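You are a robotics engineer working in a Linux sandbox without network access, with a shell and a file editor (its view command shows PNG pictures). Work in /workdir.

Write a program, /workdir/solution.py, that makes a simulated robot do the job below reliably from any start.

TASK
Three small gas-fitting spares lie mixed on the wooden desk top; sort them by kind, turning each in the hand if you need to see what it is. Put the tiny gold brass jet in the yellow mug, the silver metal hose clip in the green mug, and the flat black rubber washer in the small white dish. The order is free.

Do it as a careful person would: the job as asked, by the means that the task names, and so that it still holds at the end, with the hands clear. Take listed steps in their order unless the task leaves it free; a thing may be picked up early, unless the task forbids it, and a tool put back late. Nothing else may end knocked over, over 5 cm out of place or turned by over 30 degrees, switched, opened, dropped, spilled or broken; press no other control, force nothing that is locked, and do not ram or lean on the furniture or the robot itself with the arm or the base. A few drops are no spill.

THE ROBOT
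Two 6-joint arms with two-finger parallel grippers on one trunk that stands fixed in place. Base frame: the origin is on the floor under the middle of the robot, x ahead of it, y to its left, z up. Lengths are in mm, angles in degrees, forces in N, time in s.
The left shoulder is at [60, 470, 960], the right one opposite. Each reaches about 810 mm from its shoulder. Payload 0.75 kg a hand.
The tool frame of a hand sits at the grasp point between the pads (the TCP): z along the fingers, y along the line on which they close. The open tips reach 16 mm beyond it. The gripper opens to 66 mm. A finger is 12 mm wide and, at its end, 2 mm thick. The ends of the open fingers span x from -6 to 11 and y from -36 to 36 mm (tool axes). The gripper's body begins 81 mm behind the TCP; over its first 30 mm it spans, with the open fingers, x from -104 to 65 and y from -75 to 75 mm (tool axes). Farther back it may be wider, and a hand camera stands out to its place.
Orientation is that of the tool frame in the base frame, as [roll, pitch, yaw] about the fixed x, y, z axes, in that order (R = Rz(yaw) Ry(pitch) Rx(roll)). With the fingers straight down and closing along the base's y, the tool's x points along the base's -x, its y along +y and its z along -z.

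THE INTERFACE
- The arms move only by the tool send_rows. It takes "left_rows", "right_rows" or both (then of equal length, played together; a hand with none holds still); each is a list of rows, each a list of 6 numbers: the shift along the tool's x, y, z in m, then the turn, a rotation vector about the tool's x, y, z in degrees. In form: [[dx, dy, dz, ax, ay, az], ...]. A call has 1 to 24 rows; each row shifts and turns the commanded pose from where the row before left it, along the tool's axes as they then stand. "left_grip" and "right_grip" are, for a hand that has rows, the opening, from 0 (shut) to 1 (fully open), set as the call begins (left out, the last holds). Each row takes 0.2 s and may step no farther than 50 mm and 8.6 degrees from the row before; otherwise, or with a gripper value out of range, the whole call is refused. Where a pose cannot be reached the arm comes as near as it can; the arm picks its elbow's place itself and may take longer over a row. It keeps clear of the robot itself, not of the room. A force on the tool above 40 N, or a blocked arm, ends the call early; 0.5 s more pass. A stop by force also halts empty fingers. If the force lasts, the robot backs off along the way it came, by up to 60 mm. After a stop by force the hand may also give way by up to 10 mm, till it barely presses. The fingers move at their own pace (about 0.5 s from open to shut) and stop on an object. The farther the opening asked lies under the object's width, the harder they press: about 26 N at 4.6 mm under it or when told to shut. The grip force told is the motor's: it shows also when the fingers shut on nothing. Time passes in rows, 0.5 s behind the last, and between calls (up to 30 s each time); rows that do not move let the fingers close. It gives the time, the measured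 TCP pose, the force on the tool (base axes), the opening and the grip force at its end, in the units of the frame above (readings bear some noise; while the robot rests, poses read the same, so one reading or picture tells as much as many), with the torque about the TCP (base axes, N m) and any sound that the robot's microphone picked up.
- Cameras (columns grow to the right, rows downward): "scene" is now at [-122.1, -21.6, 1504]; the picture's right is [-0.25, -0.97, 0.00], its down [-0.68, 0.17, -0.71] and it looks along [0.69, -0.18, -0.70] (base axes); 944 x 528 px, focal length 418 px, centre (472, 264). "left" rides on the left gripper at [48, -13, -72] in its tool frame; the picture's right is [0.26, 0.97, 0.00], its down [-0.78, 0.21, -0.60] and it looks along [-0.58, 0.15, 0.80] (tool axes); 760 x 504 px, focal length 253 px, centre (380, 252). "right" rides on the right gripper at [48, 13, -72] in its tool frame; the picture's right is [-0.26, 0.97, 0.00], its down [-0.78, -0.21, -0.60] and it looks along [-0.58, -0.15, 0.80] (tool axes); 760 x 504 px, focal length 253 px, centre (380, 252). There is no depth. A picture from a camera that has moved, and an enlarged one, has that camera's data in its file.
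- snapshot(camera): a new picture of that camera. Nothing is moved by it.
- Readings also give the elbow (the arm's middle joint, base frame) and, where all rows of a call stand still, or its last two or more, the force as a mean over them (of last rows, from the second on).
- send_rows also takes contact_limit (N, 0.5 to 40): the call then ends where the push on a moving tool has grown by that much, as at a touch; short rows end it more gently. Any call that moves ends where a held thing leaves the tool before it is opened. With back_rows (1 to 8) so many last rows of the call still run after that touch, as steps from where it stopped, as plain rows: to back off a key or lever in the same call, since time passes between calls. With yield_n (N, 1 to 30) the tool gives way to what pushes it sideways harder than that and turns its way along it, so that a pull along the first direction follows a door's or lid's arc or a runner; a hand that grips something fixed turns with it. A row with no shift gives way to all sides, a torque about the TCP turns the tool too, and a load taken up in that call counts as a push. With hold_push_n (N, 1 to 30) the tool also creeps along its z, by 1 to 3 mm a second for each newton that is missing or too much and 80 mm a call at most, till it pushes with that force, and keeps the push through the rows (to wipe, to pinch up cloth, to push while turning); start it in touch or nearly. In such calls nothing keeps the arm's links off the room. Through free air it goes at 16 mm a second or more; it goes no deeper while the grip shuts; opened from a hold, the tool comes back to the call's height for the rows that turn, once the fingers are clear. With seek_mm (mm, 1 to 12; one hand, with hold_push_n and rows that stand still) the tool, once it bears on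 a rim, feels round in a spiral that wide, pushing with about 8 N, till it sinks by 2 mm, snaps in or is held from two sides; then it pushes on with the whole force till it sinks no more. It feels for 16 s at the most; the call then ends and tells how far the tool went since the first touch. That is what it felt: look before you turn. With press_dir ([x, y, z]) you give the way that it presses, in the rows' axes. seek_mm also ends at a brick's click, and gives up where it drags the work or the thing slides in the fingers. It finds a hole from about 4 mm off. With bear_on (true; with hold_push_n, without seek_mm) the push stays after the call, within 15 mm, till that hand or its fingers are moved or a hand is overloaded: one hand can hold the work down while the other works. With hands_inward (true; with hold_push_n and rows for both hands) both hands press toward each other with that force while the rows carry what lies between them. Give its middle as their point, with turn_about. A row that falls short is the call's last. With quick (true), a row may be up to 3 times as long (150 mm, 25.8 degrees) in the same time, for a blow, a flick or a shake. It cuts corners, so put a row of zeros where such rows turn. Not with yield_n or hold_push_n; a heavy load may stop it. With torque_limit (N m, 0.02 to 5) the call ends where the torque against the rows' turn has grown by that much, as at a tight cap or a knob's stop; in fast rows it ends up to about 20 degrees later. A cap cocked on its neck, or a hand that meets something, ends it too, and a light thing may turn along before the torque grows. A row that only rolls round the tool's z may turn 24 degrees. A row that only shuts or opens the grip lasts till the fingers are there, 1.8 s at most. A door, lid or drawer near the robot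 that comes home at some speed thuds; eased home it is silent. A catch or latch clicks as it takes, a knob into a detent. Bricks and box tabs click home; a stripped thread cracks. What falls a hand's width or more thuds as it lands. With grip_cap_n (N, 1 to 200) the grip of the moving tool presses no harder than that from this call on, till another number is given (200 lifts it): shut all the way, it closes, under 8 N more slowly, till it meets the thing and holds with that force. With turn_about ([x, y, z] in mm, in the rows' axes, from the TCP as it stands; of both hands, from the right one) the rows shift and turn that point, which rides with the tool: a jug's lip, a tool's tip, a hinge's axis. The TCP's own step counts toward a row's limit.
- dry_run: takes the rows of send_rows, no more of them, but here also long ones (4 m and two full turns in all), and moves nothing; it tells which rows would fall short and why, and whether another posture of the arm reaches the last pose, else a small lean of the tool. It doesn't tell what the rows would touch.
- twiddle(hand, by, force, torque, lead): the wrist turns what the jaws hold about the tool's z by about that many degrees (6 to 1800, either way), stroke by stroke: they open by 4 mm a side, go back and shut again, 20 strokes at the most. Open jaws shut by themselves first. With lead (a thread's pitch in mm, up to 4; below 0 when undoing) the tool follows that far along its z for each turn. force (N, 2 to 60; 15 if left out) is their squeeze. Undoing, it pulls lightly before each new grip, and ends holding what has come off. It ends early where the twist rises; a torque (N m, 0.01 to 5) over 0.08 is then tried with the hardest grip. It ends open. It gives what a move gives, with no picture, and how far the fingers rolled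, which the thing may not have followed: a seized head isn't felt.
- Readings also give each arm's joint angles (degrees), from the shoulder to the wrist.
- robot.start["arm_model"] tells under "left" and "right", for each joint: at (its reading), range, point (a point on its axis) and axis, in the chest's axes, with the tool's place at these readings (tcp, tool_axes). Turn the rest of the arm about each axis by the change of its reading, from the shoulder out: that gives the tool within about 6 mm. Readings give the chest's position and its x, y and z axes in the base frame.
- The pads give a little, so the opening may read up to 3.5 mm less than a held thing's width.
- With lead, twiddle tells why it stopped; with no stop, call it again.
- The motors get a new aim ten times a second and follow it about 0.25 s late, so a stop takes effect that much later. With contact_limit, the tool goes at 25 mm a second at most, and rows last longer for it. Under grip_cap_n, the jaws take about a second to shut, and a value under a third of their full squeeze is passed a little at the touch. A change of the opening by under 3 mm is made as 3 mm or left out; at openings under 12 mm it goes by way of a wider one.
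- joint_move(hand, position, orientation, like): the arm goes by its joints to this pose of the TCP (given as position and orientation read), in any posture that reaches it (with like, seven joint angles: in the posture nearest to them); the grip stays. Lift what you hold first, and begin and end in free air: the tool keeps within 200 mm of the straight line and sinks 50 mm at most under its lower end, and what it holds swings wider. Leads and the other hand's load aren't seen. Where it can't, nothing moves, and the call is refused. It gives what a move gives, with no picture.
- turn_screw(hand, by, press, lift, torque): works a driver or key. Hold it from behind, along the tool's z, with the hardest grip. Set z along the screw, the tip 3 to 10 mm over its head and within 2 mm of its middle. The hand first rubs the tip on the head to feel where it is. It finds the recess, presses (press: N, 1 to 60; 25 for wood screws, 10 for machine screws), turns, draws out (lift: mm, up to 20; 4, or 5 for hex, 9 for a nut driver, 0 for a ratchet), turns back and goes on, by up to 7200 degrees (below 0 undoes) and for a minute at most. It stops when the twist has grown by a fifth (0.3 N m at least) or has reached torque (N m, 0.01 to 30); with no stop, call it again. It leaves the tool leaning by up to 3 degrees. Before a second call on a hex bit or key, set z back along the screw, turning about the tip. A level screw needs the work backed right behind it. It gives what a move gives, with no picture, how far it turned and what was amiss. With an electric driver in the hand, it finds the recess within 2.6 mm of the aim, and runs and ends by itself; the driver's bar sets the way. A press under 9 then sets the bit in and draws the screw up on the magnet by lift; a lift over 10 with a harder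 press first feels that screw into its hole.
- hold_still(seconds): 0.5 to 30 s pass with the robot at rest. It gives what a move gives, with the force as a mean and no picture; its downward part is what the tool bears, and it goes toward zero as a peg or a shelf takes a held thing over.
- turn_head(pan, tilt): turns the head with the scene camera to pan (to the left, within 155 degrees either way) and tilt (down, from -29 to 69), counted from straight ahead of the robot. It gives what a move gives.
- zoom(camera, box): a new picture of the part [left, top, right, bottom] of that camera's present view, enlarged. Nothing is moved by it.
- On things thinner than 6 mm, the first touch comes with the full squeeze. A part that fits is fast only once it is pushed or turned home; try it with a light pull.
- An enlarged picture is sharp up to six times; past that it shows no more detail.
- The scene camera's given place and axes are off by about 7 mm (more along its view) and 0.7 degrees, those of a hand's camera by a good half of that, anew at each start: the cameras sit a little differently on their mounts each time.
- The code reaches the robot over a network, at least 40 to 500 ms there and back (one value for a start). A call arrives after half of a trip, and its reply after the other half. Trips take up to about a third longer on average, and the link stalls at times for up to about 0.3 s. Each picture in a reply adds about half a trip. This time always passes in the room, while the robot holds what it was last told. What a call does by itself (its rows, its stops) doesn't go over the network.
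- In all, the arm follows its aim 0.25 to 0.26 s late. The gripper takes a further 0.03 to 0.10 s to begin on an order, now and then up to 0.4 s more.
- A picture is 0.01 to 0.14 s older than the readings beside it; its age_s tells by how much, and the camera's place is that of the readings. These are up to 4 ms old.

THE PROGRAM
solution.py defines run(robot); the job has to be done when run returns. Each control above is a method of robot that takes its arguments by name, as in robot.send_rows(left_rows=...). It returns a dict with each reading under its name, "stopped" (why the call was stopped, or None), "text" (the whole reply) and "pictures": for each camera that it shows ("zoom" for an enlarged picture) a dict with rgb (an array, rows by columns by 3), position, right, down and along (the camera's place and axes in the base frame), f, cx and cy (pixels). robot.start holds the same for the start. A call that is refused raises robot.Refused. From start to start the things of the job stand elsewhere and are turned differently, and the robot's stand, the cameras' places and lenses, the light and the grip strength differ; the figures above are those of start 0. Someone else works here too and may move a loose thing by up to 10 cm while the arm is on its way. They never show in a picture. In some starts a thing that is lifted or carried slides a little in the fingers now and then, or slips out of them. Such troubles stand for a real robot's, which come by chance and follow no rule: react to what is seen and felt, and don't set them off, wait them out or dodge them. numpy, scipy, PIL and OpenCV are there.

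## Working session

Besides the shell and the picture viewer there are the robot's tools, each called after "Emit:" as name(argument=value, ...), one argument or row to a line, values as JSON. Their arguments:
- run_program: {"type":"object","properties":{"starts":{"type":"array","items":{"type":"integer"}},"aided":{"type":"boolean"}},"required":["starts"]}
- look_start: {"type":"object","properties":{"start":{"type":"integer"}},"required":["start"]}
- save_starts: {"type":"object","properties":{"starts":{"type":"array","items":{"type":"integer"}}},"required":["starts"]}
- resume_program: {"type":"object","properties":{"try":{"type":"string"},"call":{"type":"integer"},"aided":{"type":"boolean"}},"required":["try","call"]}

Start 0 reads:
time_s: 0.0
left_position: [275.6, 92.3, 1116.4]
left_orientation: [179.4, -0.3, 179.9]
left_ft_force: [0.2, -0.5, 0.9]
left_moment: [-0.03, 0.0, -0.01]
left_finger_gap: 65.9
left_grasp_force: 0.0
left_joint angles: [60.3, 18.3, 0.0, 54.2, 0.0, 108.1, 60.1]
left_elbow: [134.9, 339.0, 1225.8]
right_position: [309.4, -172.4, 1129.0]
right_orientation: [-179.6, -0.4, -179.9]
right_ft_force: [-0.4, -0.1, -0.7]
right_moment: [0.0, 0.03, 0.06]
right_finger_gap: 65.9
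right_grasp_force: 0.0
right_joint angles: [50.0, 8.1, 0.0, 66.4, 0.1, 106.1, 49.9]
right_elbow: [124.9, -391.9, 1249.0]
chest position: [-0.1, -0.1, 960.2]
chest axes: [[1.0, -0.0002, 0.0], [0.0002, 1.0, 0.0], [0.0, 0.0, 1.0]]
head pan, tilt: [-14.3, 44.5]
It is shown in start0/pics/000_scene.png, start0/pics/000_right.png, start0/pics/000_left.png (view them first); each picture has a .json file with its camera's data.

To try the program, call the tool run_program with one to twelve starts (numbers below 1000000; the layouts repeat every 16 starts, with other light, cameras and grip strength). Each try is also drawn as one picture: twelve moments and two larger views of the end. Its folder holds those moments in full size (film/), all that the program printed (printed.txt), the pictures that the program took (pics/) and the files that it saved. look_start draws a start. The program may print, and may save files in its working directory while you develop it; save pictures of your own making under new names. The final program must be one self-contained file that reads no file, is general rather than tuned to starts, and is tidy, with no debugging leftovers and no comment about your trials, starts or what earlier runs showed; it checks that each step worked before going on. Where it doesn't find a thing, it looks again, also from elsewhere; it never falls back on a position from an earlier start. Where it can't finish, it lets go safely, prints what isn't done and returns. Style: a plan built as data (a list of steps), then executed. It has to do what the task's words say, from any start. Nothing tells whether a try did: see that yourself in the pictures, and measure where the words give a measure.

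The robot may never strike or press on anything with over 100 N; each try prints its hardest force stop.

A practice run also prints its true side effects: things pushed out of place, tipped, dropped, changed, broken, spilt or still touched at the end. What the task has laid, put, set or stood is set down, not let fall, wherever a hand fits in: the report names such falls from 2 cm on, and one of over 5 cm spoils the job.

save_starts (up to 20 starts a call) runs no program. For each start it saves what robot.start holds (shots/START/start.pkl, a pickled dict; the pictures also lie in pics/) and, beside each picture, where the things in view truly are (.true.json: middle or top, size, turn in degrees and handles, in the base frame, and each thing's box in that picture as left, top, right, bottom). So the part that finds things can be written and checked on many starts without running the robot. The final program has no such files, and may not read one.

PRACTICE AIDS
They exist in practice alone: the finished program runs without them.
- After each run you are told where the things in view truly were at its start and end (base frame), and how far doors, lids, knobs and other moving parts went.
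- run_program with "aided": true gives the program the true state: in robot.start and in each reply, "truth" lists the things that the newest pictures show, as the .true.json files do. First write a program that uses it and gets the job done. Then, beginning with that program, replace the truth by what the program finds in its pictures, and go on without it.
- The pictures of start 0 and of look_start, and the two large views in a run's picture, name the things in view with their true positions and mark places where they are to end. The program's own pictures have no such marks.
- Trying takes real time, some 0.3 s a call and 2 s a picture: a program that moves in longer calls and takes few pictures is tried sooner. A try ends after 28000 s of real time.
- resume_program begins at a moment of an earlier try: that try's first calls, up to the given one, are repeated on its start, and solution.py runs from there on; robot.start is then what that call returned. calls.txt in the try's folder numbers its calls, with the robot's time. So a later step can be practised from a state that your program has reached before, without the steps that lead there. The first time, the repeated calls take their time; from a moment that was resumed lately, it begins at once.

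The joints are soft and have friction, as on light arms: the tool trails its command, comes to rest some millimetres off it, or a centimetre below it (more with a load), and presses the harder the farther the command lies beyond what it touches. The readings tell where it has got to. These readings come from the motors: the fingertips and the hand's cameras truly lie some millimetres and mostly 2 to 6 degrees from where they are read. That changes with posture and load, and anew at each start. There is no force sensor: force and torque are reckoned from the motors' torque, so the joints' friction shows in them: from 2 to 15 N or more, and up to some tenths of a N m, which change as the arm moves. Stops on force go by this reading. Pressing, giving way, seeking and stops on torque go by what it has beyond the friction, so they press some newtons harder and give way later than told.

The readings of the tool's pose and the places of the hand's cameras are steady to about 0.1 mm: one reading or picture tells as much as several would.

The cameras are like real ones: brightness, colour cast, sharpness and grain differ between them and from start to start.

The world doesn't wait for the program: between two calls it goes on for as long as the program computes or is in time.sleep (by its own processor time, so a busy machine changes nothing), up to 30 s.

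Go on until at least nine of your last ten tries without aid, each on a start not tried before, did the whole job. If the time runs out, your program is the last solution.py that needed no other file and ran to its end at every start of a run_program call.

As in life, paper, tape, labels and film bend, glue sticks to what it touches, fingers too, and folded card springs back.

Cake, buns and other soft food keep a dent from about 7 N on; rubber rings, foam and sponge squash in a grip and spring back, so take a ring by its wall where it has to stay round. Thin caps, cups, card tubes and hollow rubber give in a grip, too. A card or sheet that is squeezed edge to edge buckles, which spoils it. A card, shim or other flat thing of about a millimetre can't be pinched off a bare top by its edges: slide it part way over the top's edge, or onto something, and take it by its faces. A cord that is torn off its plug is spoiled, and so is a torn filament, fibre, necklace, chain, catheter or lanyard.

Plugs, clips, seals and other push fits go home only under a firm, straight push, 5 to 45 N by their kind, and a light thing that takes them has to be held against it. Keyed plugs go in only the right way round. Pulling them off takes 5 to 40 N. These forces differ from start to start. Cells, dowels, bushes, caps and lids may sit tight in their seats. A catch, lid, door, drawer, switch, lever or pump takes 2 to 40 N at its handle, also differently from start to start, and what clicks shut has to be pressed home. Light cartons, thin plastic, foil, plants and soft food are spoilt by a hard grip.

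```bash
cd /workdir; ls -laR . | head -50; cat start0/pics/*.json; nproc; free -g; python3 -c "import cv2, numpy, scipy; print(cv2.__version__, numpy.__version__, scipy.__version__)"
```

```text
.:
total 16
drwxr-xr-x  4 agent agent 4096 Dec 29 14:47 .
drwxr-xr-x 22 root  root  4096 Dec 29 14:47 ..
drwxr-xr-x  2 agent agent 4096 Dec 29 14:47 pics
drwxr-xr-x  3 agent agent 4096 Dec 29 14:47 start0

./pics:
total 8
drwxr-xr-x 2 agent agent 4096 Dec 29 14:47 .
drwxr-xr-x 4 agent agent 4096 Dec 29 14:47 ..

./start0:
total 12
drwxr-xr-x 3 agent agent 4096 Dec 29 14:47 .
drwxr-xr-x 4 agent agent 4096 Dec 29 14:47 ..
drwxr-xr-x 2 agent agent 4096 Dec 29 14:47 pics

./start0/pics:
total 1736
drwxr-xr-x 2 agent agent   4096 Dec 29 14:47 .
drwxr-xr-x 3 agent agent   4096 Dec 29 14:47 ..
-rw-r--r-- 1 agent agent    192 Jan  1  1970 000_left.json
-rw-r--r-- 1 agent agent 533604 Jan  1  1970 000_left.png
-rw-r--r-- 1 agent agent    198 Jan  1  1970 000_right.json
-rw-r--r-- 1 agent agent 535356 Jan  1  1970 000_right.png
-rw-r--r-- 1 agent agent    197 Jan  1  1970 000_scene.json
-rw-r--r-- 1 agent agent 680637 Jan  1  1970 000_scene.png
{"position": [227.4, 79.2, 1188.7], "right": [-0.2544, 0.967, 0.0117], "down": [0.7776, 0.1975, 0.5971], "along": [0.575, 0.161, -0.8021], "f": 253.3, "cx": 380.0, "cy": 252.0, "age_s": 0.037}{"position": [261.1, -160.0, 1202.3], "right": [0.2539, 0.9672, -0.0062], "down": [0.779, -0.2007, 0.5941], "along": [0.5734, -0.1557, -0.8043], "f": 253.3, "cx": 380.0, "cy": 252.0, "age_s": 0.049}{"position": [-122.1, -21.6, 1504.0], "right": [-0.2473, -0.9689, 0.0], "down": [-0.679, 0.1733, -0.7134], "along": [0.6913, -0.1764, -0.7007], "f": 418.3, "cx": 472.0, "cy": 264.0, "age_s": 0.043}2
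               total        used        free      shared  buff/cache   available
Mem:               3           0           3           0           0           3
Swap:              0           0           0
4.12.0 2.3.5 1.16.1
```

View /workdir/start0/pics/000_scene.png

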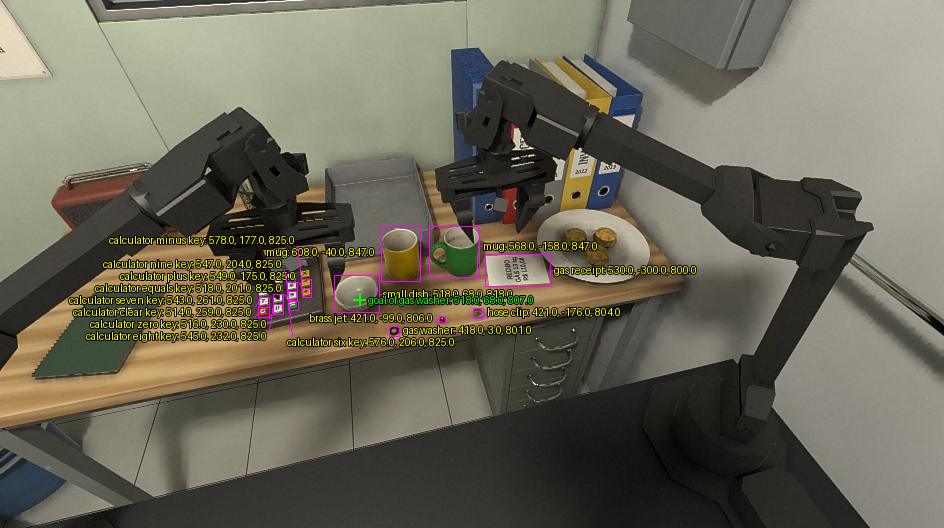

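View /workdir/start0/pics/000_right.png

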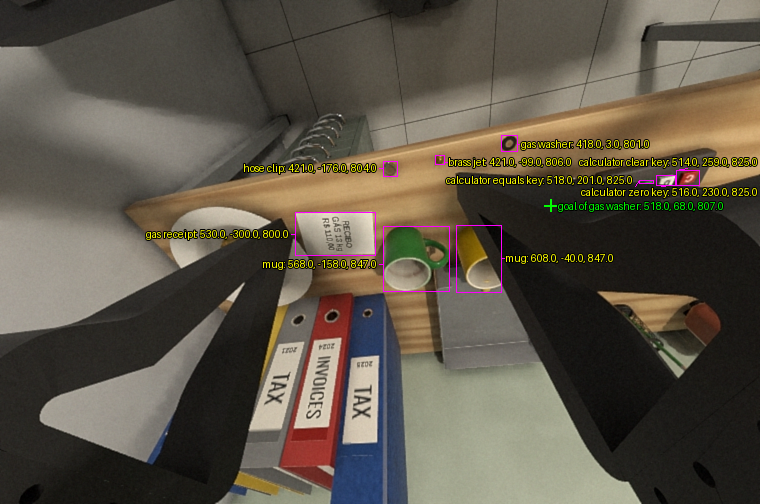

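View /workdir/start0/pics/000_left.png

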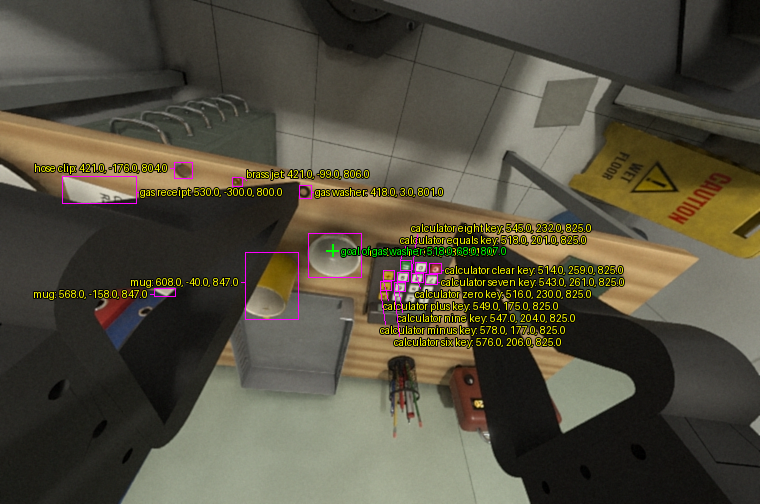

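Emit:
save_starts(
  starts=[0,1,2,3,4,5,6,7,8,9,10,11,12,13,14,15],
)

```text
shots/0: start.pkl, pics/000_scene.true.json, pics/000_right.true.json, pics/000_left.true.json
shots/1: start.pkl, pics/000_scene.true.json, pics/000_right.true.json, pics/000_left.true.json
shots/2: start.pkl, pics/000_scene.true.json, pics/000_right.true.json, pics/000_left.true.json
shots/3: start.pkl, pics/000_scene.true.json, pics/000_right.true.json, pics/000_left.true.json
shots/4: start.pkl, pics/000_scene.true.json, pics/000_right.true.json, pics/000_left.true.json
shots/5: start.pkl, pics/000_scene.true.json, pics/000_right.true.json, pics/000_left.true.json
shots/6: start.pkl, pics/000_scene.true.json, pics/000_right.true.json, pics/000_left.true.json
shots/7: start.pkl, pics/000_scene.true.json, pics/000_right.true.json, pics/000_left.true.json
shots/8: start.pkl, pics/000_scene.true.json, pics/000_right.true.json, pics/000_left.true.json
shots/9: start.pkl, pics/000_scene.true.json, pics/000_right.true.json, pics/000_left.true.json
shots/10: start.pkl, pics/000_scene.true.json, pics/000_right.true.json, pics/000_left.true.json
shots/11: start.pkl, pics/000_scene.true.json, pics/000_right.true.json, pics/000_left.true.json
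shots/12: start.pkl, pics/000_scene.true.json, pics/000_right.true.json, pics/000_left.true.json
shots/13: start.pkl, pics/000_scene.true.json, pics/000_right.true.json, pics/000_left.true.json
shots/14: start.pkl, pics/000_scene.true.json, pics/000_right.true.json, pics/000_left.true.json
shots/15: start.pkl, pics/000_scene.true.json, pics/000_right.true.json, pics/000_left.true.json
```

```bash
cd /workdir; ls shots/0 shots/0/pics; cat shots/0/pics/000_scene.true.json | head -c 6000; echo; python3 -c "
import pickle
s=pickle.load(open('shots/0/start.pkl','rb'))
for k,v in s.items():
    if k=='pictures':
        for c,p in v.items(): print(c,{a:(b if a!='rgb' else b.shape) for a,b in p.items()})
    else: print(k,':',v)
"
```

```text
shots/0:
pics
start.pkl

shots/0/pics:
000_left.json
000_left.png
000_left.true.json
000_right.json
000_right.png
000_right.true.json
000_scene.json
000_scene.png
000_scene.true.json
{"time_s": 0.0, "things": [{"name": "brass jet", "centre": [421.0, -99.0, 806.0], "size": [12.0, 14.0, 13.0], "yaw": 18.0, "tilt": 0, "foot_top_z": [800.0, 813.0], "box": [439, 316, 445, 323]}, {"name": "mug", "centre": [608.0, -40.0, 847.0], "size": [116.0, 78.0, 95.0], "yaw": 0.0, "tilt": 0, "foot_top_z": [800.0, 895.0], "handles": [[661.0, -40.0, 855.0]], "box": [381, 227, 420, 281]}, {"name": "hose clip", "centre": [421.0, -176.0, 804.0], "size": [20.0, 20.0, 8.0], "yaw": 116.0, "tilt": 0, "foot_top_z": [800.0, 808.0], "box": [473, 308, 483, 318]}, {"name": "mug", "centre": [568.0, -158.0, 847.0], "size": [116.0, 78.0, 95.0], "yaw": 91.0, "tilt": 0, "foot_top_z": [800.0, 895.0], "handles": [[567.0, -105.0, 855.0]], "box": [429, 226, 479, 277]}, {"name": "gas washer", "centre": [418.0, 3.0, 801.0], "size": [22.0, 22.0, 3.0], "yaw": 108.0, "tilt": 0, "foot_top_z":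 [800.0, 803.0], "box": [389, 326, 399, 336]}, {"name": "small dish", "centre": [518.0, 68.0, 818.0], "size": [90.0, 88.0, 36.0], "yaw": 84.0, "tilt": 0, "foot_top_z": [800.0, 836.0], "box": [334, 275, 379, 312]}, {"name": "calculator equals key", "centre": [518.0, 201.0, 825.0], "handles": [[518.0, 201.0, 828.0]], "moves": "slides", "axis": [0.0, 0.0, -1.0], "now": -0.0, "shut_open": [0.0, 3.0], "box": [288, 301, 298, 310]}, {"name": "calculator zero key", "centre": [516.0, 230.0, 825.0], "handles": [[516.0, 230.0, 828.0]], "moves": "slides", "axis": [0.0, 0.0, -1.0], "now": -0.0, "shut_open": [0.0, 3.0], "box": [273, 304, 283, 314]}, {"name": "calculator plus key", "centre": [549.0, 175.0, 825.0], "handles": [[549.0, 175.0, 828.0]], "moves": "slides", "axis": [0.0, 0.0, -1.0], "now": -0.0, "shut_open": [0.0, 3.0], "box": [302, 288, 311, 297]}, {"name": "calculator clear key", "centre": [514.0, 259.0, 825.0], "handles": [[514.0, 259.0, 828.0]], "moves": "slides", "axis": [0.0, 0.0, -1.0], "now": -0.0, "shut_open": [0.0, 3.0], "box": [258, 307, 269, 317]}, {"name": "calculator nine key", "centre": [547.0, 204.0, 825.0], "handles": [[547.0, 204.0, 828.0]], "moves": "slides", "axis": [0.0, 0.0, -1.0], "now": -0.0, "shut_open": [0.0, 3.0], "box": [288, 291, 297, 300]}, {"name": "gas receipt", "centre": [530.0, -300.0, 800.0], "corners": [[591.0, -240.0, 800.0], [493.0, -222.0, 800.0], [469.0, -360.0, 800.0], [567.0, -378.0, 800.0]], "top_z": 801.0, "own_corners": [[469.0, -360.0, 800.0], [567.0, -378.0, 800.0], [591.0, -240.0, 800.0], [493.0, -222.0, 800.0]], "lies_open": 1.0, "box": [485, 254, 550, 286]}, {"name": "calculator eight key", "centre": [545.0, 232.0, 825.0], "handles": [[545.0, 232.0, 828.0]], "moves": "slides", "axis": [0.0, 0.0, -1.0], "now": -0.0, "shut_open":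 [0.0, 3.0], "box": [273, 294, 283, 304]}, {"name": "calculator minus key", "centre": [578.0, 177.0, 825.0], "handles": [[578.0, 177.0, 828.0]], "moves": "slides", "axis": [0.0, 0.0, -1.0], "now": -0.0, "shut_open": [0.0, 3.0], "box": [301, 279, 311, 288]}, {"name": "calculator seven key", "centre": [543.0, 261.0, 825.0], "handles": [[543.0, 261.0, 828.0]], "moves": "slides", "axis": [0.0, 0.0, -1.0], "now": -0.0, "shut_open": [0.0, 3.0], "box": [259, 297, 269, 307]}, {"name": "calculator six key", "centre": [576.0, 206.0, 825.0], "handles": [[576.0, 206.0, 828.0]], "moves": "slides", "axis": [0.0, 0.0, -1.0], "now": -0.0, "shut_open": [0.0, 3.0], "box": [287, 282, 297, 291]}]}
stopped : None
text : time_s: 0.0
left_position: [275.6, 92.3, 1116.4]
left_orientation: [179.4, -0.3, 179.9]
left_ft_force: [0.2, -0.5, 0.9]
left_moment: [-0.03, 0.0, -0.01]
left_finger_gap: 65.9
left_grasp_force: 0.0
left_joint angles: [60.3, 18.3, 0.0, 54.2, 0.0, 108.1, 60.1]
left_elbow: [134.9, 339.0, 1225.8]
right_position: [309.4, -172.4, 1129.0]
right_orientation: [-179.6, -0.4, -179.9]
right_ft_force: [-0.4, -0.1, -0.7]
right_moment: [0.0, 0.03, 0.06]
right_finger_gap: 65.9
right_grasp_force: 0.0
right_joint angles: [50.0, 8.1, 0.0, 66.4, 0.1, 106.1, 49.9]
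right_elbow: [124.9, -391.9, 1249.0]
chest position: [-0.1, -0.1, 960.2]
chest axes: [[1.0, -0.0002, 0.0], [0.0002, 1.0, 0.0], [0.0, 0.0, 1.0]]
head pan, tilt: [-14.3, 44.5]
time_s : 0.0
left_position : [275.6, 92.3, 1116.4]
left_orientation : [179.4, -0.3, 179.9]
left_ft_force : [0.2, -0.5, 0.9]
left_moment : [-0.03, 0.0, -0.01]
left_finger_gap : 65.9
left_grasp_force : 0.0
left_joint angles : [60.3, 18.3, 0.0, 54.2, 0.0, 108.1, 60.1]
left_elbow : [134.9, 339.0, 1225.8]
right_position : [309.4, -172.4, 1129.0]
right_orientation : [-179.6, -0.4, -179.9]
right_ft_force : [-0.4, -0.1, -0.7]
right_moment : [0.0, 0.03, 0.06]
right_finger_gap : 65.9
right_grasp_force : 0.0
right_joint angles : [50.0, 8.1, 0.0, 66.4, 0.1, 106.1, 49.9]
right_elbow : [124.9, -391.9, 1249.0]
chest position : [-0.1, -0.1, 960.2]
chest axes : [[1.0, -0.0002, 0.0], [0.0002, 1.0, 0.0], [0.0, 0.0, 1.0]]
head pan, tilt : [-14.3, 44.5]
scene {'position': array([-122.1,  -21.6, 1504. ]), 'right': array([-0.2473, -0.9689,  0.    ]), 'down': array([-0.679 ,  0.1733, -0.7134]), 'along': array([ 0.6913, -0.1764, -0.7007]), 'f': 418.3, 'cx': 472.0, 'cy': 264.0, 'age_s': 0.043, 'rgb': (528, 944, 3)}
right {'position': array([ 261.1, -160. , 1202.3]), 'right': array([ 0.2539,  0.9672, -0.0062]), 'down': array([ 0.779 , -0.2007,  0.5941]), 'along': array([ 0.5734, -0.1557, -0.8043]), 'f': 253.3, 'cx': 380.0, 'cy': 252.0, 'age_s': 0.049, 'rgb': (504, 760, 3)}
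left {'position': array([ 227.4,   79.2, 1188.7]), 'right': array([-0.2544,  0.967 ,  0.0117]), 'down': array([0.7776, 0.1975, 0.5971]), 'along': array([ 0.575 ,  0.161 , -0.8021]), 'f': 253.3, 'cx': 380.0, 'cy': 252.0, 'age_s': 0.037, 'rgb': (504, 760, 3)}
arm_model : {'left': {'at': [60.3, 18.33, 0.0, 54.19, 0.0, 108.12, 60.15], 'range': [[-175.0, 175.0], [-104.0, 70.0], [0.0, 0.0], [2.0, 178.0], [-175.0, 175.0], [-105.0, 126.0], [-175.0, 175.0]], 'point': [[60.0, 470.0, -48.1], [60.0, 470.0, 0.0], [60.0, 470.0, 0.0], [134.7, 339.0, 266.1], [229.3, 173.3, 326.1], [276.5, 90.4, 356.2], [276.0, 91.4, 251.5]], 'axis': [[0.0, 0.0, -1.0], [0.8686, 0.4955, 0.0], [0.0, 0.0, 0.0], [0.8686, 0.4955, 0.0], [-0.4726, 0.8285, -0.3005], [0.8686, 0.4955, 0.0001], [0.0054, -0.0096, 0.9999]], 'slides': [False, False, False, False, False, False, False], 'tcp': [275.5, 92.3, 156.5], 'tool_axes': [[-1.0, 0.0019, 0.0046], [0.0019, 1.0, 0.0096], [-0.0046, 0.0096, -0.9999]]}, 'right': {'at': [49.99, 8.12, 0.0, 66.37, 0.08, 106.11, 49.86], 'range': [[-175.0, 175.0], [-104.0, 70.0], [0.0, 0.0], [2.0, 178.0], [-175.0, 175.0], [-105.0, 126.0], [-175.0, 175.0]], 'point': [[60.0, -470.0, -48.0], [60.0, -470.0, 0.0], [60.0, -470.0, 0.0], [125.1, -392.4, 288.6], [249.1, -244.8, 342.1], [311.0, -171.0, 368.8], [310.2, -171.7, 264.1]], 'axis': [[0.0, 0.0, 1.0], [-0.7659, 0.643, 0.0], [0.0, 0.0, 0.0], [-0.7659, 0.643, 0.0], [0.6196, 0.738, 0.2674], [-0.7661, 0.6427, 0.0013], [-0.0077, -0.0072, -0.9999]], 'slides': [False, False, False, False, False, False, False], 'tcp': [309.5, -172.4, 169.1], 'tool_axes': [[-1.0, -0.0017, 0.007], [-0.0018, 1.0, -0.0072], [-0.0069, -0.0072, -1.0]]}}
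```

```bash
cd /workdir; python3 -c "
import pickle,json
for i in range(16):
    s=pickle.load(open(f'shots/{i}/start.pkl','rb'))
    print('---',i,s['left_position'],s['right_position'],s['head pan, tilt'],s['chest position'],s['pictures']['scene']['position'],s['pictures']['scene']['f'],s['pictures']['left']['f'],s['pictures']['scene']['rgb'].shape,s['pictures']['left']['rgb'].shape)
    seen=set()
    for c in ['scene','left','right']:
        t=json.load(open(f'shots/{i}/pics/000_{c}.true.json'))
        for th in t['things']:
            if 'key' in th['name']: continue
            k=(th['name'],tuple(th['centre']))
            if k in seen: continue
            seen.add(k)
            print('  ',c,th['name'],th['centre'],th.get('size'),th.get('yaw'),th.get('tilt'),th.get('foot_top_z'))
"
python3 -c "
from PIL import Image
for k in range(2):
    W=Image.new('RGB',(944*2,528*4))
    for j in range(8):
        i=k*8+j
        W.paste(Image.open(f'/workdir/shots/{i}/pics/000_scene.png'),((j%2)*944,(j//2)*528))
    W.save(f'/tmp/m{k}.png')
"
```

```text
--- 0 [275.6, 92.3, 1116.4] [309.4, -172.4, 1129.0] [-14.3, 44.5] [-0.1, -0.1, 960.2] [-122.1  -21.6 1504. ] 418.3 253.3 (528, 944, 3) (504, 760, 3)
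   scene brass jet [421.0, -99.0, 806.0] [12.0, 14.0, 13.0] 18.0 0 [800.0, 813.0]
   scene mug [608.0, -40.0, 847.0] [116.0, 78.0, 95.0] 0.0 0 [800.0, 895.0]
   scene hose clip [421.0, -176.0, 804.0] [20.0, 20.0, 8.0] 116.0 0 [800.0, 808.0]
   scene mug [568.0, -158.0, 847.0] [116.0, 78.0, 95.0] 91.0 0 [800.0, 895.0]
   scene gas washer [418.0, 3.0, 801.0] [22.0, 22.0, 3.0] 108.0 0 [800.0, 803.0]
   scene small dish [518.0, 68.0, 818.0] [90.0, 88.0, 36.0] 84.0 0 [800.0, 836.0]
   scene gas receipt [530.0, -300.0, 800.0] None None None None
--- 1 [261.5, 126.0, 1081.7] [268.8, -109.0, 1080.7] [6.3, 39.4] [0.1, -0.0, 959.8] [-115.8   10.  1512.1] 334.9 253.3 (528, 944, 3) (504, 760, 3)
   scene brass jet [422.0, -88.0, 806.0] [12.0, 14.0, 13.0] -92.0 0 [800.0, 813.0]
   scene mug [608.0, -40.0, 847.0] [116.0, 78.0, 95.0] 0.0 0 [800.0, 895.0]
   scene hose clip [484.0, -68.0, 804.0] [20.0, 20.0, 8.0] -1.0 0 [800.0, 808.0]
   scene mug [497.0, -155.0, 847.0] [116.0, 78.0, 95.0] 172.0 0 [800.0, 895.0]
   scene gas washer [468.0, 113.0, 801.0] [22.0, 22.0, 3.0] -8.0 0 [800.0, 803.0]
   scene small dish [543.0, 80.0, 818.0] [90.0, 88.0, 36.0] 179.0 0 [800.0, 836.0]
--- 2 [271.1, 102.8, 1080.7] [261.3, -126.1, 1082.1] [3.9, 42.4] [-0.0, 0.0, 959.9] [-117.9    6.1 1507.3] 319.2 253.3 (528, 944, 3) (504, 760, 3)
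   scene brass jet [421.0, -126.0, 806.0] [12.0, 14.0, 13.0] 81.0 0 [800.0, 813.0]
   scene mug [608.0, -40.0, 847.0] [116.0, 78.0, 95.0] 0.0 0 [800.0, 895.0]
   scene hose clip [416.0, -221.0, 804.0] [20.0, 20.0, 8.0] -66.0 0 [800.0, 808.0]
   scene mug [598.0, -150.0, 847.0] [116.0, 78.0, 95.0] 0.0 0 [800.0, 895.0]
   scene gas washer [426.0, 140.0, 801.0] [22.0, 22.0, 3.0] -4.0 0 [800.0, 803.0]
   scene small dish [471.0, 59.0, 818.0] [90.0, 88.0, 36.0] 161.0 0 [800.0, 836.0]
--- 3 [287.8, 37.1, 1079.9] [318.3, -271.6, 1138.1] [-16.1, 54.2] [-0.0, 0.0, 960.1] [-132.4  -21.6 1490. ] 379.9 253.3 (528, 944, 3) (504, 760, 3)
   scene brass jet [504.0, -225.0, 806.0] [12.0, 14.0, 13.0] 92.0 0 [800.0, 813.0]
   scene mug [587.0, -41.0, 847.0] [116.0, 78.0, 95.0] 94.0 0 [800.0, 895.0]
   scene hose clip [493.0, -167.0, 804.0] [20.0, 20.0, 8.0] 61.0 0 [800.0, 808.0]
   scene mug [598.0, -200.0, 847.0] [116.0, 78.0, 95.0] 0.0 0 [800.0, 895.0]
   scene gas washer [425.0, -116.0, 801.0] [22.0, 22.0, 3.0] -5.0 0 [800.0, 803.0]
   scene small dish [469.0, 8.0, 818.0] [90.0, 88.0, 36.0] 31.0 0 [800.0, 836.0]
   scene gas receipt [530.0, -350.0, 800.0] None None None None
--- 4 [273.1, 98.8, 1108.4] [347.0, -234.2, 1081.7] [8.8, 42.4] [0.1, 0.0, 960.1] [-118.7   13.7 1507.2] 363.1 253.3 (528, 944, 3) (504, 760, 3)
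   scene mug [608.0, -40.0, 847.0] [116.0, 78.0, 95.0] 0.0 0 [800.0, 895.0]
   scene hose clip [425.0, -248.0, 804.0] [20.0, 20.0, 8.0] 56.0 0 [800.0, 808.0]
   scene mug [598.0, -150.0, 847.0] [116.0, 78.0, 95.0] 0.0 0 [800.0, 895.0]
   scene gas washer [452.0, 131.0, 801.0] [22.0, 22.0, 3.0] 158.0 0 [800.0, 803.0]
   scene small dish [560.0, 70.0, 818.0] [90.0, 88.0, 36.0] -90.0 0 [800.0, 836.0]
   scene gas receipt [530.0, -300.0, 800.0] None None None None
   scene garlic roll [508.0, -491.0, 823.0] None None None None
   scene garlic roll [579.0, -468.0, 823.0] None None None None
--- 5 [263.5, 121.6, 1081.0] [264.0, -121.4, 1081.7] [0.8, 43.6] [0.0, 0.1, 960.0] [-1.1490e+02  1.3000e+00  1.5016e+03] 430.4 253.3 (528, 944, 3) (504, 760, 3)
   scene brass jet [478.0, -11.0, 806.0] [12.0, 14.0, 13.0] -26.0 0 [800.0, 813.0]
   scene mug [608.0, -40.0, 847.0] [116.0, 78.0, 95.0] 0.0 0 [800.0, 895.0]
   scene hose clip [415.0, -95.0, 804.0] [20.0, 20.0, 8.0] -32.0 0 [800.0, 808.0]
   scene mug [598.0, -150.0, 847.0] [116.0, 78.0, 95.0] 0.0 0 [800.0, 895.0]
   scene gas washer [477.0, 57.0, 801.0] [22.0, 22.0, 3.0] -43.0 0 [800.0, 803.0]
   scene small dish [560.0, 70.0, 818.0] [90.0, 88.0, 36.0] -90.0 0 [800.0, 836.0]
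--- 6 [266.3, 116.0, 1080.7] [307.4, -175.1, 1081.5] [-18.3, 53.5] [0.0, 0.1, 960.0] [-132.6  -24.6 1490.9] 319.7 253.3 (528, 944, 3) (504, 760, 3)
   scene brass jet [483.0, 33.0, 806.0] [12.0, 14.0, 13.0] 178.0 0 [800.0, 813.0]
   scene mug [569.0, -33.0, 847.0] [116.0, 78.0, 95.0] 179.0 0 [800.0, 895.0]
   scene hose clip [481.0, -169.0, 804.0] [20.0, 20.0, 8.0] 92.0 0 [800.0, 808.0]
   scene mug [576.0, -154.0, 847.0] [116.0, 78.0, 95.0] 180.0 0 [800.0, 895.0]
   scene gas washer [442.0, 124.0, 801.0] [22.0, 22.0, 3.0] -135.0 0 [800.0, 803.0]
   scene small dish [560.0, 70.0, 818.0] [90.0, 88.0, 36.0] -90.0 0 [800.0, 836.0]
   scene gas receipt [530.0, -300.0, 800.0] None None None None
--- 7 [268.4, 110.2, 1080.8] [259.4, -129.8, 1110.4] [-6.1, 53.9] [-0.0, 0.1, 959.8] [-129.4   -8.3 1490.3] 390.1 253.3 (528, 944, 3) (504, 760, 3)
   scene brass jet [480.0, -151.0, 806.0] [12.0, 14.0, 13.0] 83.0 0 [800.0, 813.0]
   scene mug [608.0, -40.0, 847.0] [116.0, 78.0, 95.0] 0.0 0 [800.0, 895.0]
   scene hose clip [502.0, -83.0, 804.0] [20.0, 20.0, 8.0] 63.0 0 [800.0, 808.0]
   scene mug [598.0, -150.0, 847.0] [116.0, 78.0, 95.0] 0.0 0 [800.0, 895.0]
   scene gas washer [483.0, 75.0, 801.0] [22.0, 22.0, 3.0] 40.0 0 [800.0, 803.0]
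   scene small dish [560.0, 70.0, 818.0] [90.0, 88.0, 36.0] -90.0 0 [800.0, 836.0]
--- 8 [273.7, 95.6, 1080.4] [313.5, -165.1, 1082.0] [-24.8, 41.3] [0.0, -0.0, 959.9] [-125.1  -37.9 1508.9] 393.8 253.3 (528, 944, 3) (504, 760, 3)
   scene brass jet [412.0, -145.0, 806.0] [12.0, 14.0, 13.0] -47.0 0 [800.0, 813.0]
   scene mug [608.0, -40.0, 847.0] [116.0, 78.0, 95.0] 0.0 0 [800.0, 895.0]
   scene hose clip [486.0, -153.0, 804.0] [20.0, 20.0, 8.0] -120.0 0 [800.0, 808.0]
   scene mug [598.0, -150.0, 847.0] [116.0, 78.0, 95.0] 0.0 0 [800.0, 895.0]
   scene gas washer [470.0, 57.0, 801.0] [22.0, 22.0, 3.0] 98.0 0 [800.0, 803.0]
   scene small dish [560.0, 70.0, 818.0] [90.0, 88.0, 36.0] -90.0 0 [800.0, 836.0]
   scene gas receipt [530.0, -300.0, 800.0] None None None None
--- 9 [266.5, 115.0, 1081.1] [267.6, -112.1, 1081.4] [17.6, 47.3] [0.0, -0.1, 960.0] [-126.1   25.7 1499.8] 390.2 253.3 (528, 944, 3) (504, 760, 3)
   scene brass jet [493.0, 89.0, 806.0] [12.0, 14.0, 13.0] -136.0 0 [800.0, 813.0]
   scene mug [608.0, -40.0, 847.0] [116.0, 78.0, 95.0] 0.0 0 [800.0, 895.0]
   scene hose clip [492.0, -161.0, 804.0] [20.0, 20.0, 8.0] 124.0 0 [800.0, 808.0]
   scene mug [598.0, -150.0, 847.0] [116.0, 78.0, 95.0] 0.0 0 [800.0, 895.0]
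   scene gas washer [486.0, 11.0, 801.0] [22.0, 22.0, 3.0] 160.0 0 [800.0, 803.0]
   scene small dish [573.0, 65.0, 818.0] [90.0, 88.0, 36.0] 2.0 0 [800.0, 836.0]
--- 10 [284.2, 60.9, 1080.3] [300.3, -188.3, 1082.0] [10.6, 56.4] [0.2, -0.1, 959.9] [-133.2   13.9 1487. ] 328.2 253.3 (528, 944, 3) (504, 760, 3)
   scene brass jet [442.0, -119.0, 806.0] [12.0, 14.0, 13.0] 25.0 0 [800.0, 813.0]
   scene mug [608.0, -40.0, 847.0] [116.0, 78.0, 95.0] 0.0 0 [800.0, 895.0]
   scene hose clip [479.0, -182.0, 804.0] [20.0, 20.0, 8.0] 27.0 0 [800.0, 808.0]
   scene mug [568.0, -138.0, 847.0] [116.0, 78.0, 95.0] -5.0 0 [800.0, 895.0]
   scene gas washer [467.0, 75.0, 801.0] [22.0, 22.0, 3.0] 127.0 0 [800.0, 803.0]
   scene small dish [560.0, 70.0, 818.0] [90.0, 88.0, 36.0] -90.0 0 [800.0, 836.0]
   scene gas receipt [530.0, -300.0, 800.0] None None None None
--- 11 [276.8, 87.7, 1081.0] [269.0, -108.5, 1081.1] [-6.1, 43.4] [-0.0, 0.0, 960.1] [-119.    -9.4 1505.8] 328.8 253.3 (528, 944, 3) (504, 760, 3)
   scene brass jet [560.0, -105.0, 806.0] [12.0, 14.0, 13.0] 92.0 0 [800.0, 813.0]
   scene mug [658.0, -40.0, 847.0] [116.0, 78.0, 95.0] 0.0 0 [800.0, 895.0]
   scene hose clip [561.0, -28.0, 804.0] [20.0, 20.0, 8.0] -133.0 0 [800.0, 808.0]
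   scene mug [648.0, -150.0, 847.0] [116.0, 78.0, 95.0] 0.0 0 [800.0, 895.0]
   scene gas washer [500.0, 110.0, 801.0] [22.0, 22.0, 3.0] 124.0 0 [800.0, 803.0]
   scene small dish [589.0, 61.0, 818.0] [90.0, 88.0, 36.0] 84.0 0 [800.0, 836.0]
--- 12 [281.4, 70.5, 1080.5] [264.1, -119.3, 1111.6] [11.0, 51.1] [0.1, 0.2, 960.2] [-127.4   15.5 1494.3] 407.0 253.3 (528, 944, 3) (504, 760, 3)
   scene brass jet [514.0, -132.0, 806.0] [12.0, 14.0, 13.0] -137.0 0 [800.0, 813.0]
   scene mug [608.0, -40.0, 847.0] [116.0, 78.0, 95.0] 0.0 0 [800.0, 895.0]
   scene hose clip [451.0, -30.0, 804.0] [20.0, 20.0, 8.0] -110.0 0 [800.0, 808.0]
   scene mug [636.0, -238.0, 847.0] [116.0, 78.0, 95.0] -86.0 0 [800.0, 895.0]
   scene gas washer [422.0, 36.0, 801.0] [22.0, 22.0, 3.0] 175.0 0 [800.0, 803.0]
   scene small dish [498.0, 73.0, 818.0] [90.0, 88.0, 36.0] -97.0 0 [800.0, 836.0]
--- 13 [276.0, 90.6, 1102.1] [304.3, -181.9, 1081.9] [12.2, 53.5] [0.2, -0.1, 960.1] [-130.3   16.5 1491. ] 370.5 253.3 (528, 944, 3) (504, 760, 3)
   scene brass jet [501.0, -128.0, 806.0] [12.0, 14.0, 13.0] -25.0 0 [800.0, 813.0]
   scene mug [608.0, -40.0, 847.0] [116.0, 78.0, 95.0] 0.0 0 [800.0, 895.0]
   scene hose clip [430.0, -64.0, 804.0] [20.0, 20.0, 8.0] 113.0 0 [800.0, 808.0]
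   scene mug [598.0, -150.0, 847.0] [116.0, 78.0, 95.0] 0.0 0 [800.0, 895.0]
   scene gas washer [519.0, -27.0, 801.0] [22.0, 22.0, 3.0] 92.0 0 [800.0, 803.0]
   scene small dish [498.0, 70.0, 818.0] [90.0, 88.0, 36.0] -168.0 0 [800.0, 836.0]
   scene gas receipt [530.0, -300.0, 800.0] None None None None
--- 14 [278.6, 81.3, 1080.7] [305.1, -179.9, 1081.5] [6.3, 43.3] [-0.1, -0.2, 960.1] [-118.9    9.8 1505.9] 427.9 253.3 (528, 944, 3) (504, 760, 3)
   scene brass jet [464.0, -103.0, 806.0] [12.0, 14.0, 13.0] 64.0 0 [800.0, 813.0]
   scene mug [623.0, -51.0, 847.0] [116.0, 78.0, 95.0] -6.0 0 [800.0, 895.0]
   scene hose clip [533.0, -132.0, 804.0] [20.0, 20.0, 8.0] -40.0 0 [800.0, 808.0]
   scene mug [648.0, -150.0, 847.0] [116.0, 78.0, 95.0] 0.0 0 [800.0, 895.0]
   scene gas washer [507.0, 86.0, 801.0] [22.0, 22.0, 3.0] -162.0 0 [800.0, 803.0]
   scene small dish [593.0, 67.0, 818.0] [90.0, 88.0, 36.0] 72.0 0 [800.0, 836.0]
   scene gas receipt [580.0, -300.0, 800.0] None None None None
--- 15 [282.0, 68.1, 1080.0] [290.3, -203.2, 1112.7] [-12.8, 46.6] [0.1, 0.0, 960.3] [-123.6  -18.9 1500.8] 428.4 253.3 (528, 944, 3) (504, 760, 3)
   scene brass jet [516.0, -231.0, 806.0] [12.0, 14.0, 13.0] 132.0 0 [800.0, 813.0]
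   scene mug [575.0, -93.0, 847.0] [116.0, 78.0, 95.0] -4.0 0 [800.0, 895.0]
   scene hose clip [467.0, -246.0, 804.0] [20.0, 20.0, 8.0] -41.0 0 [800.0, 808.0]
   scene mug [598.0, -200.0, 847.0] [116.0, 78.0, 95.0] 0.0 0 [800.0, 895.0]
   scene gas washer [473.0, -76.0, 801.0] [22.0, 22.0, 3.0] 75.0 0 [800.0, 803.0]
   scene small dish [545.0, 7.0, 818.0] [90.0, 88.0, 36.0] 178.0 0 [800.0, 836.0]
```

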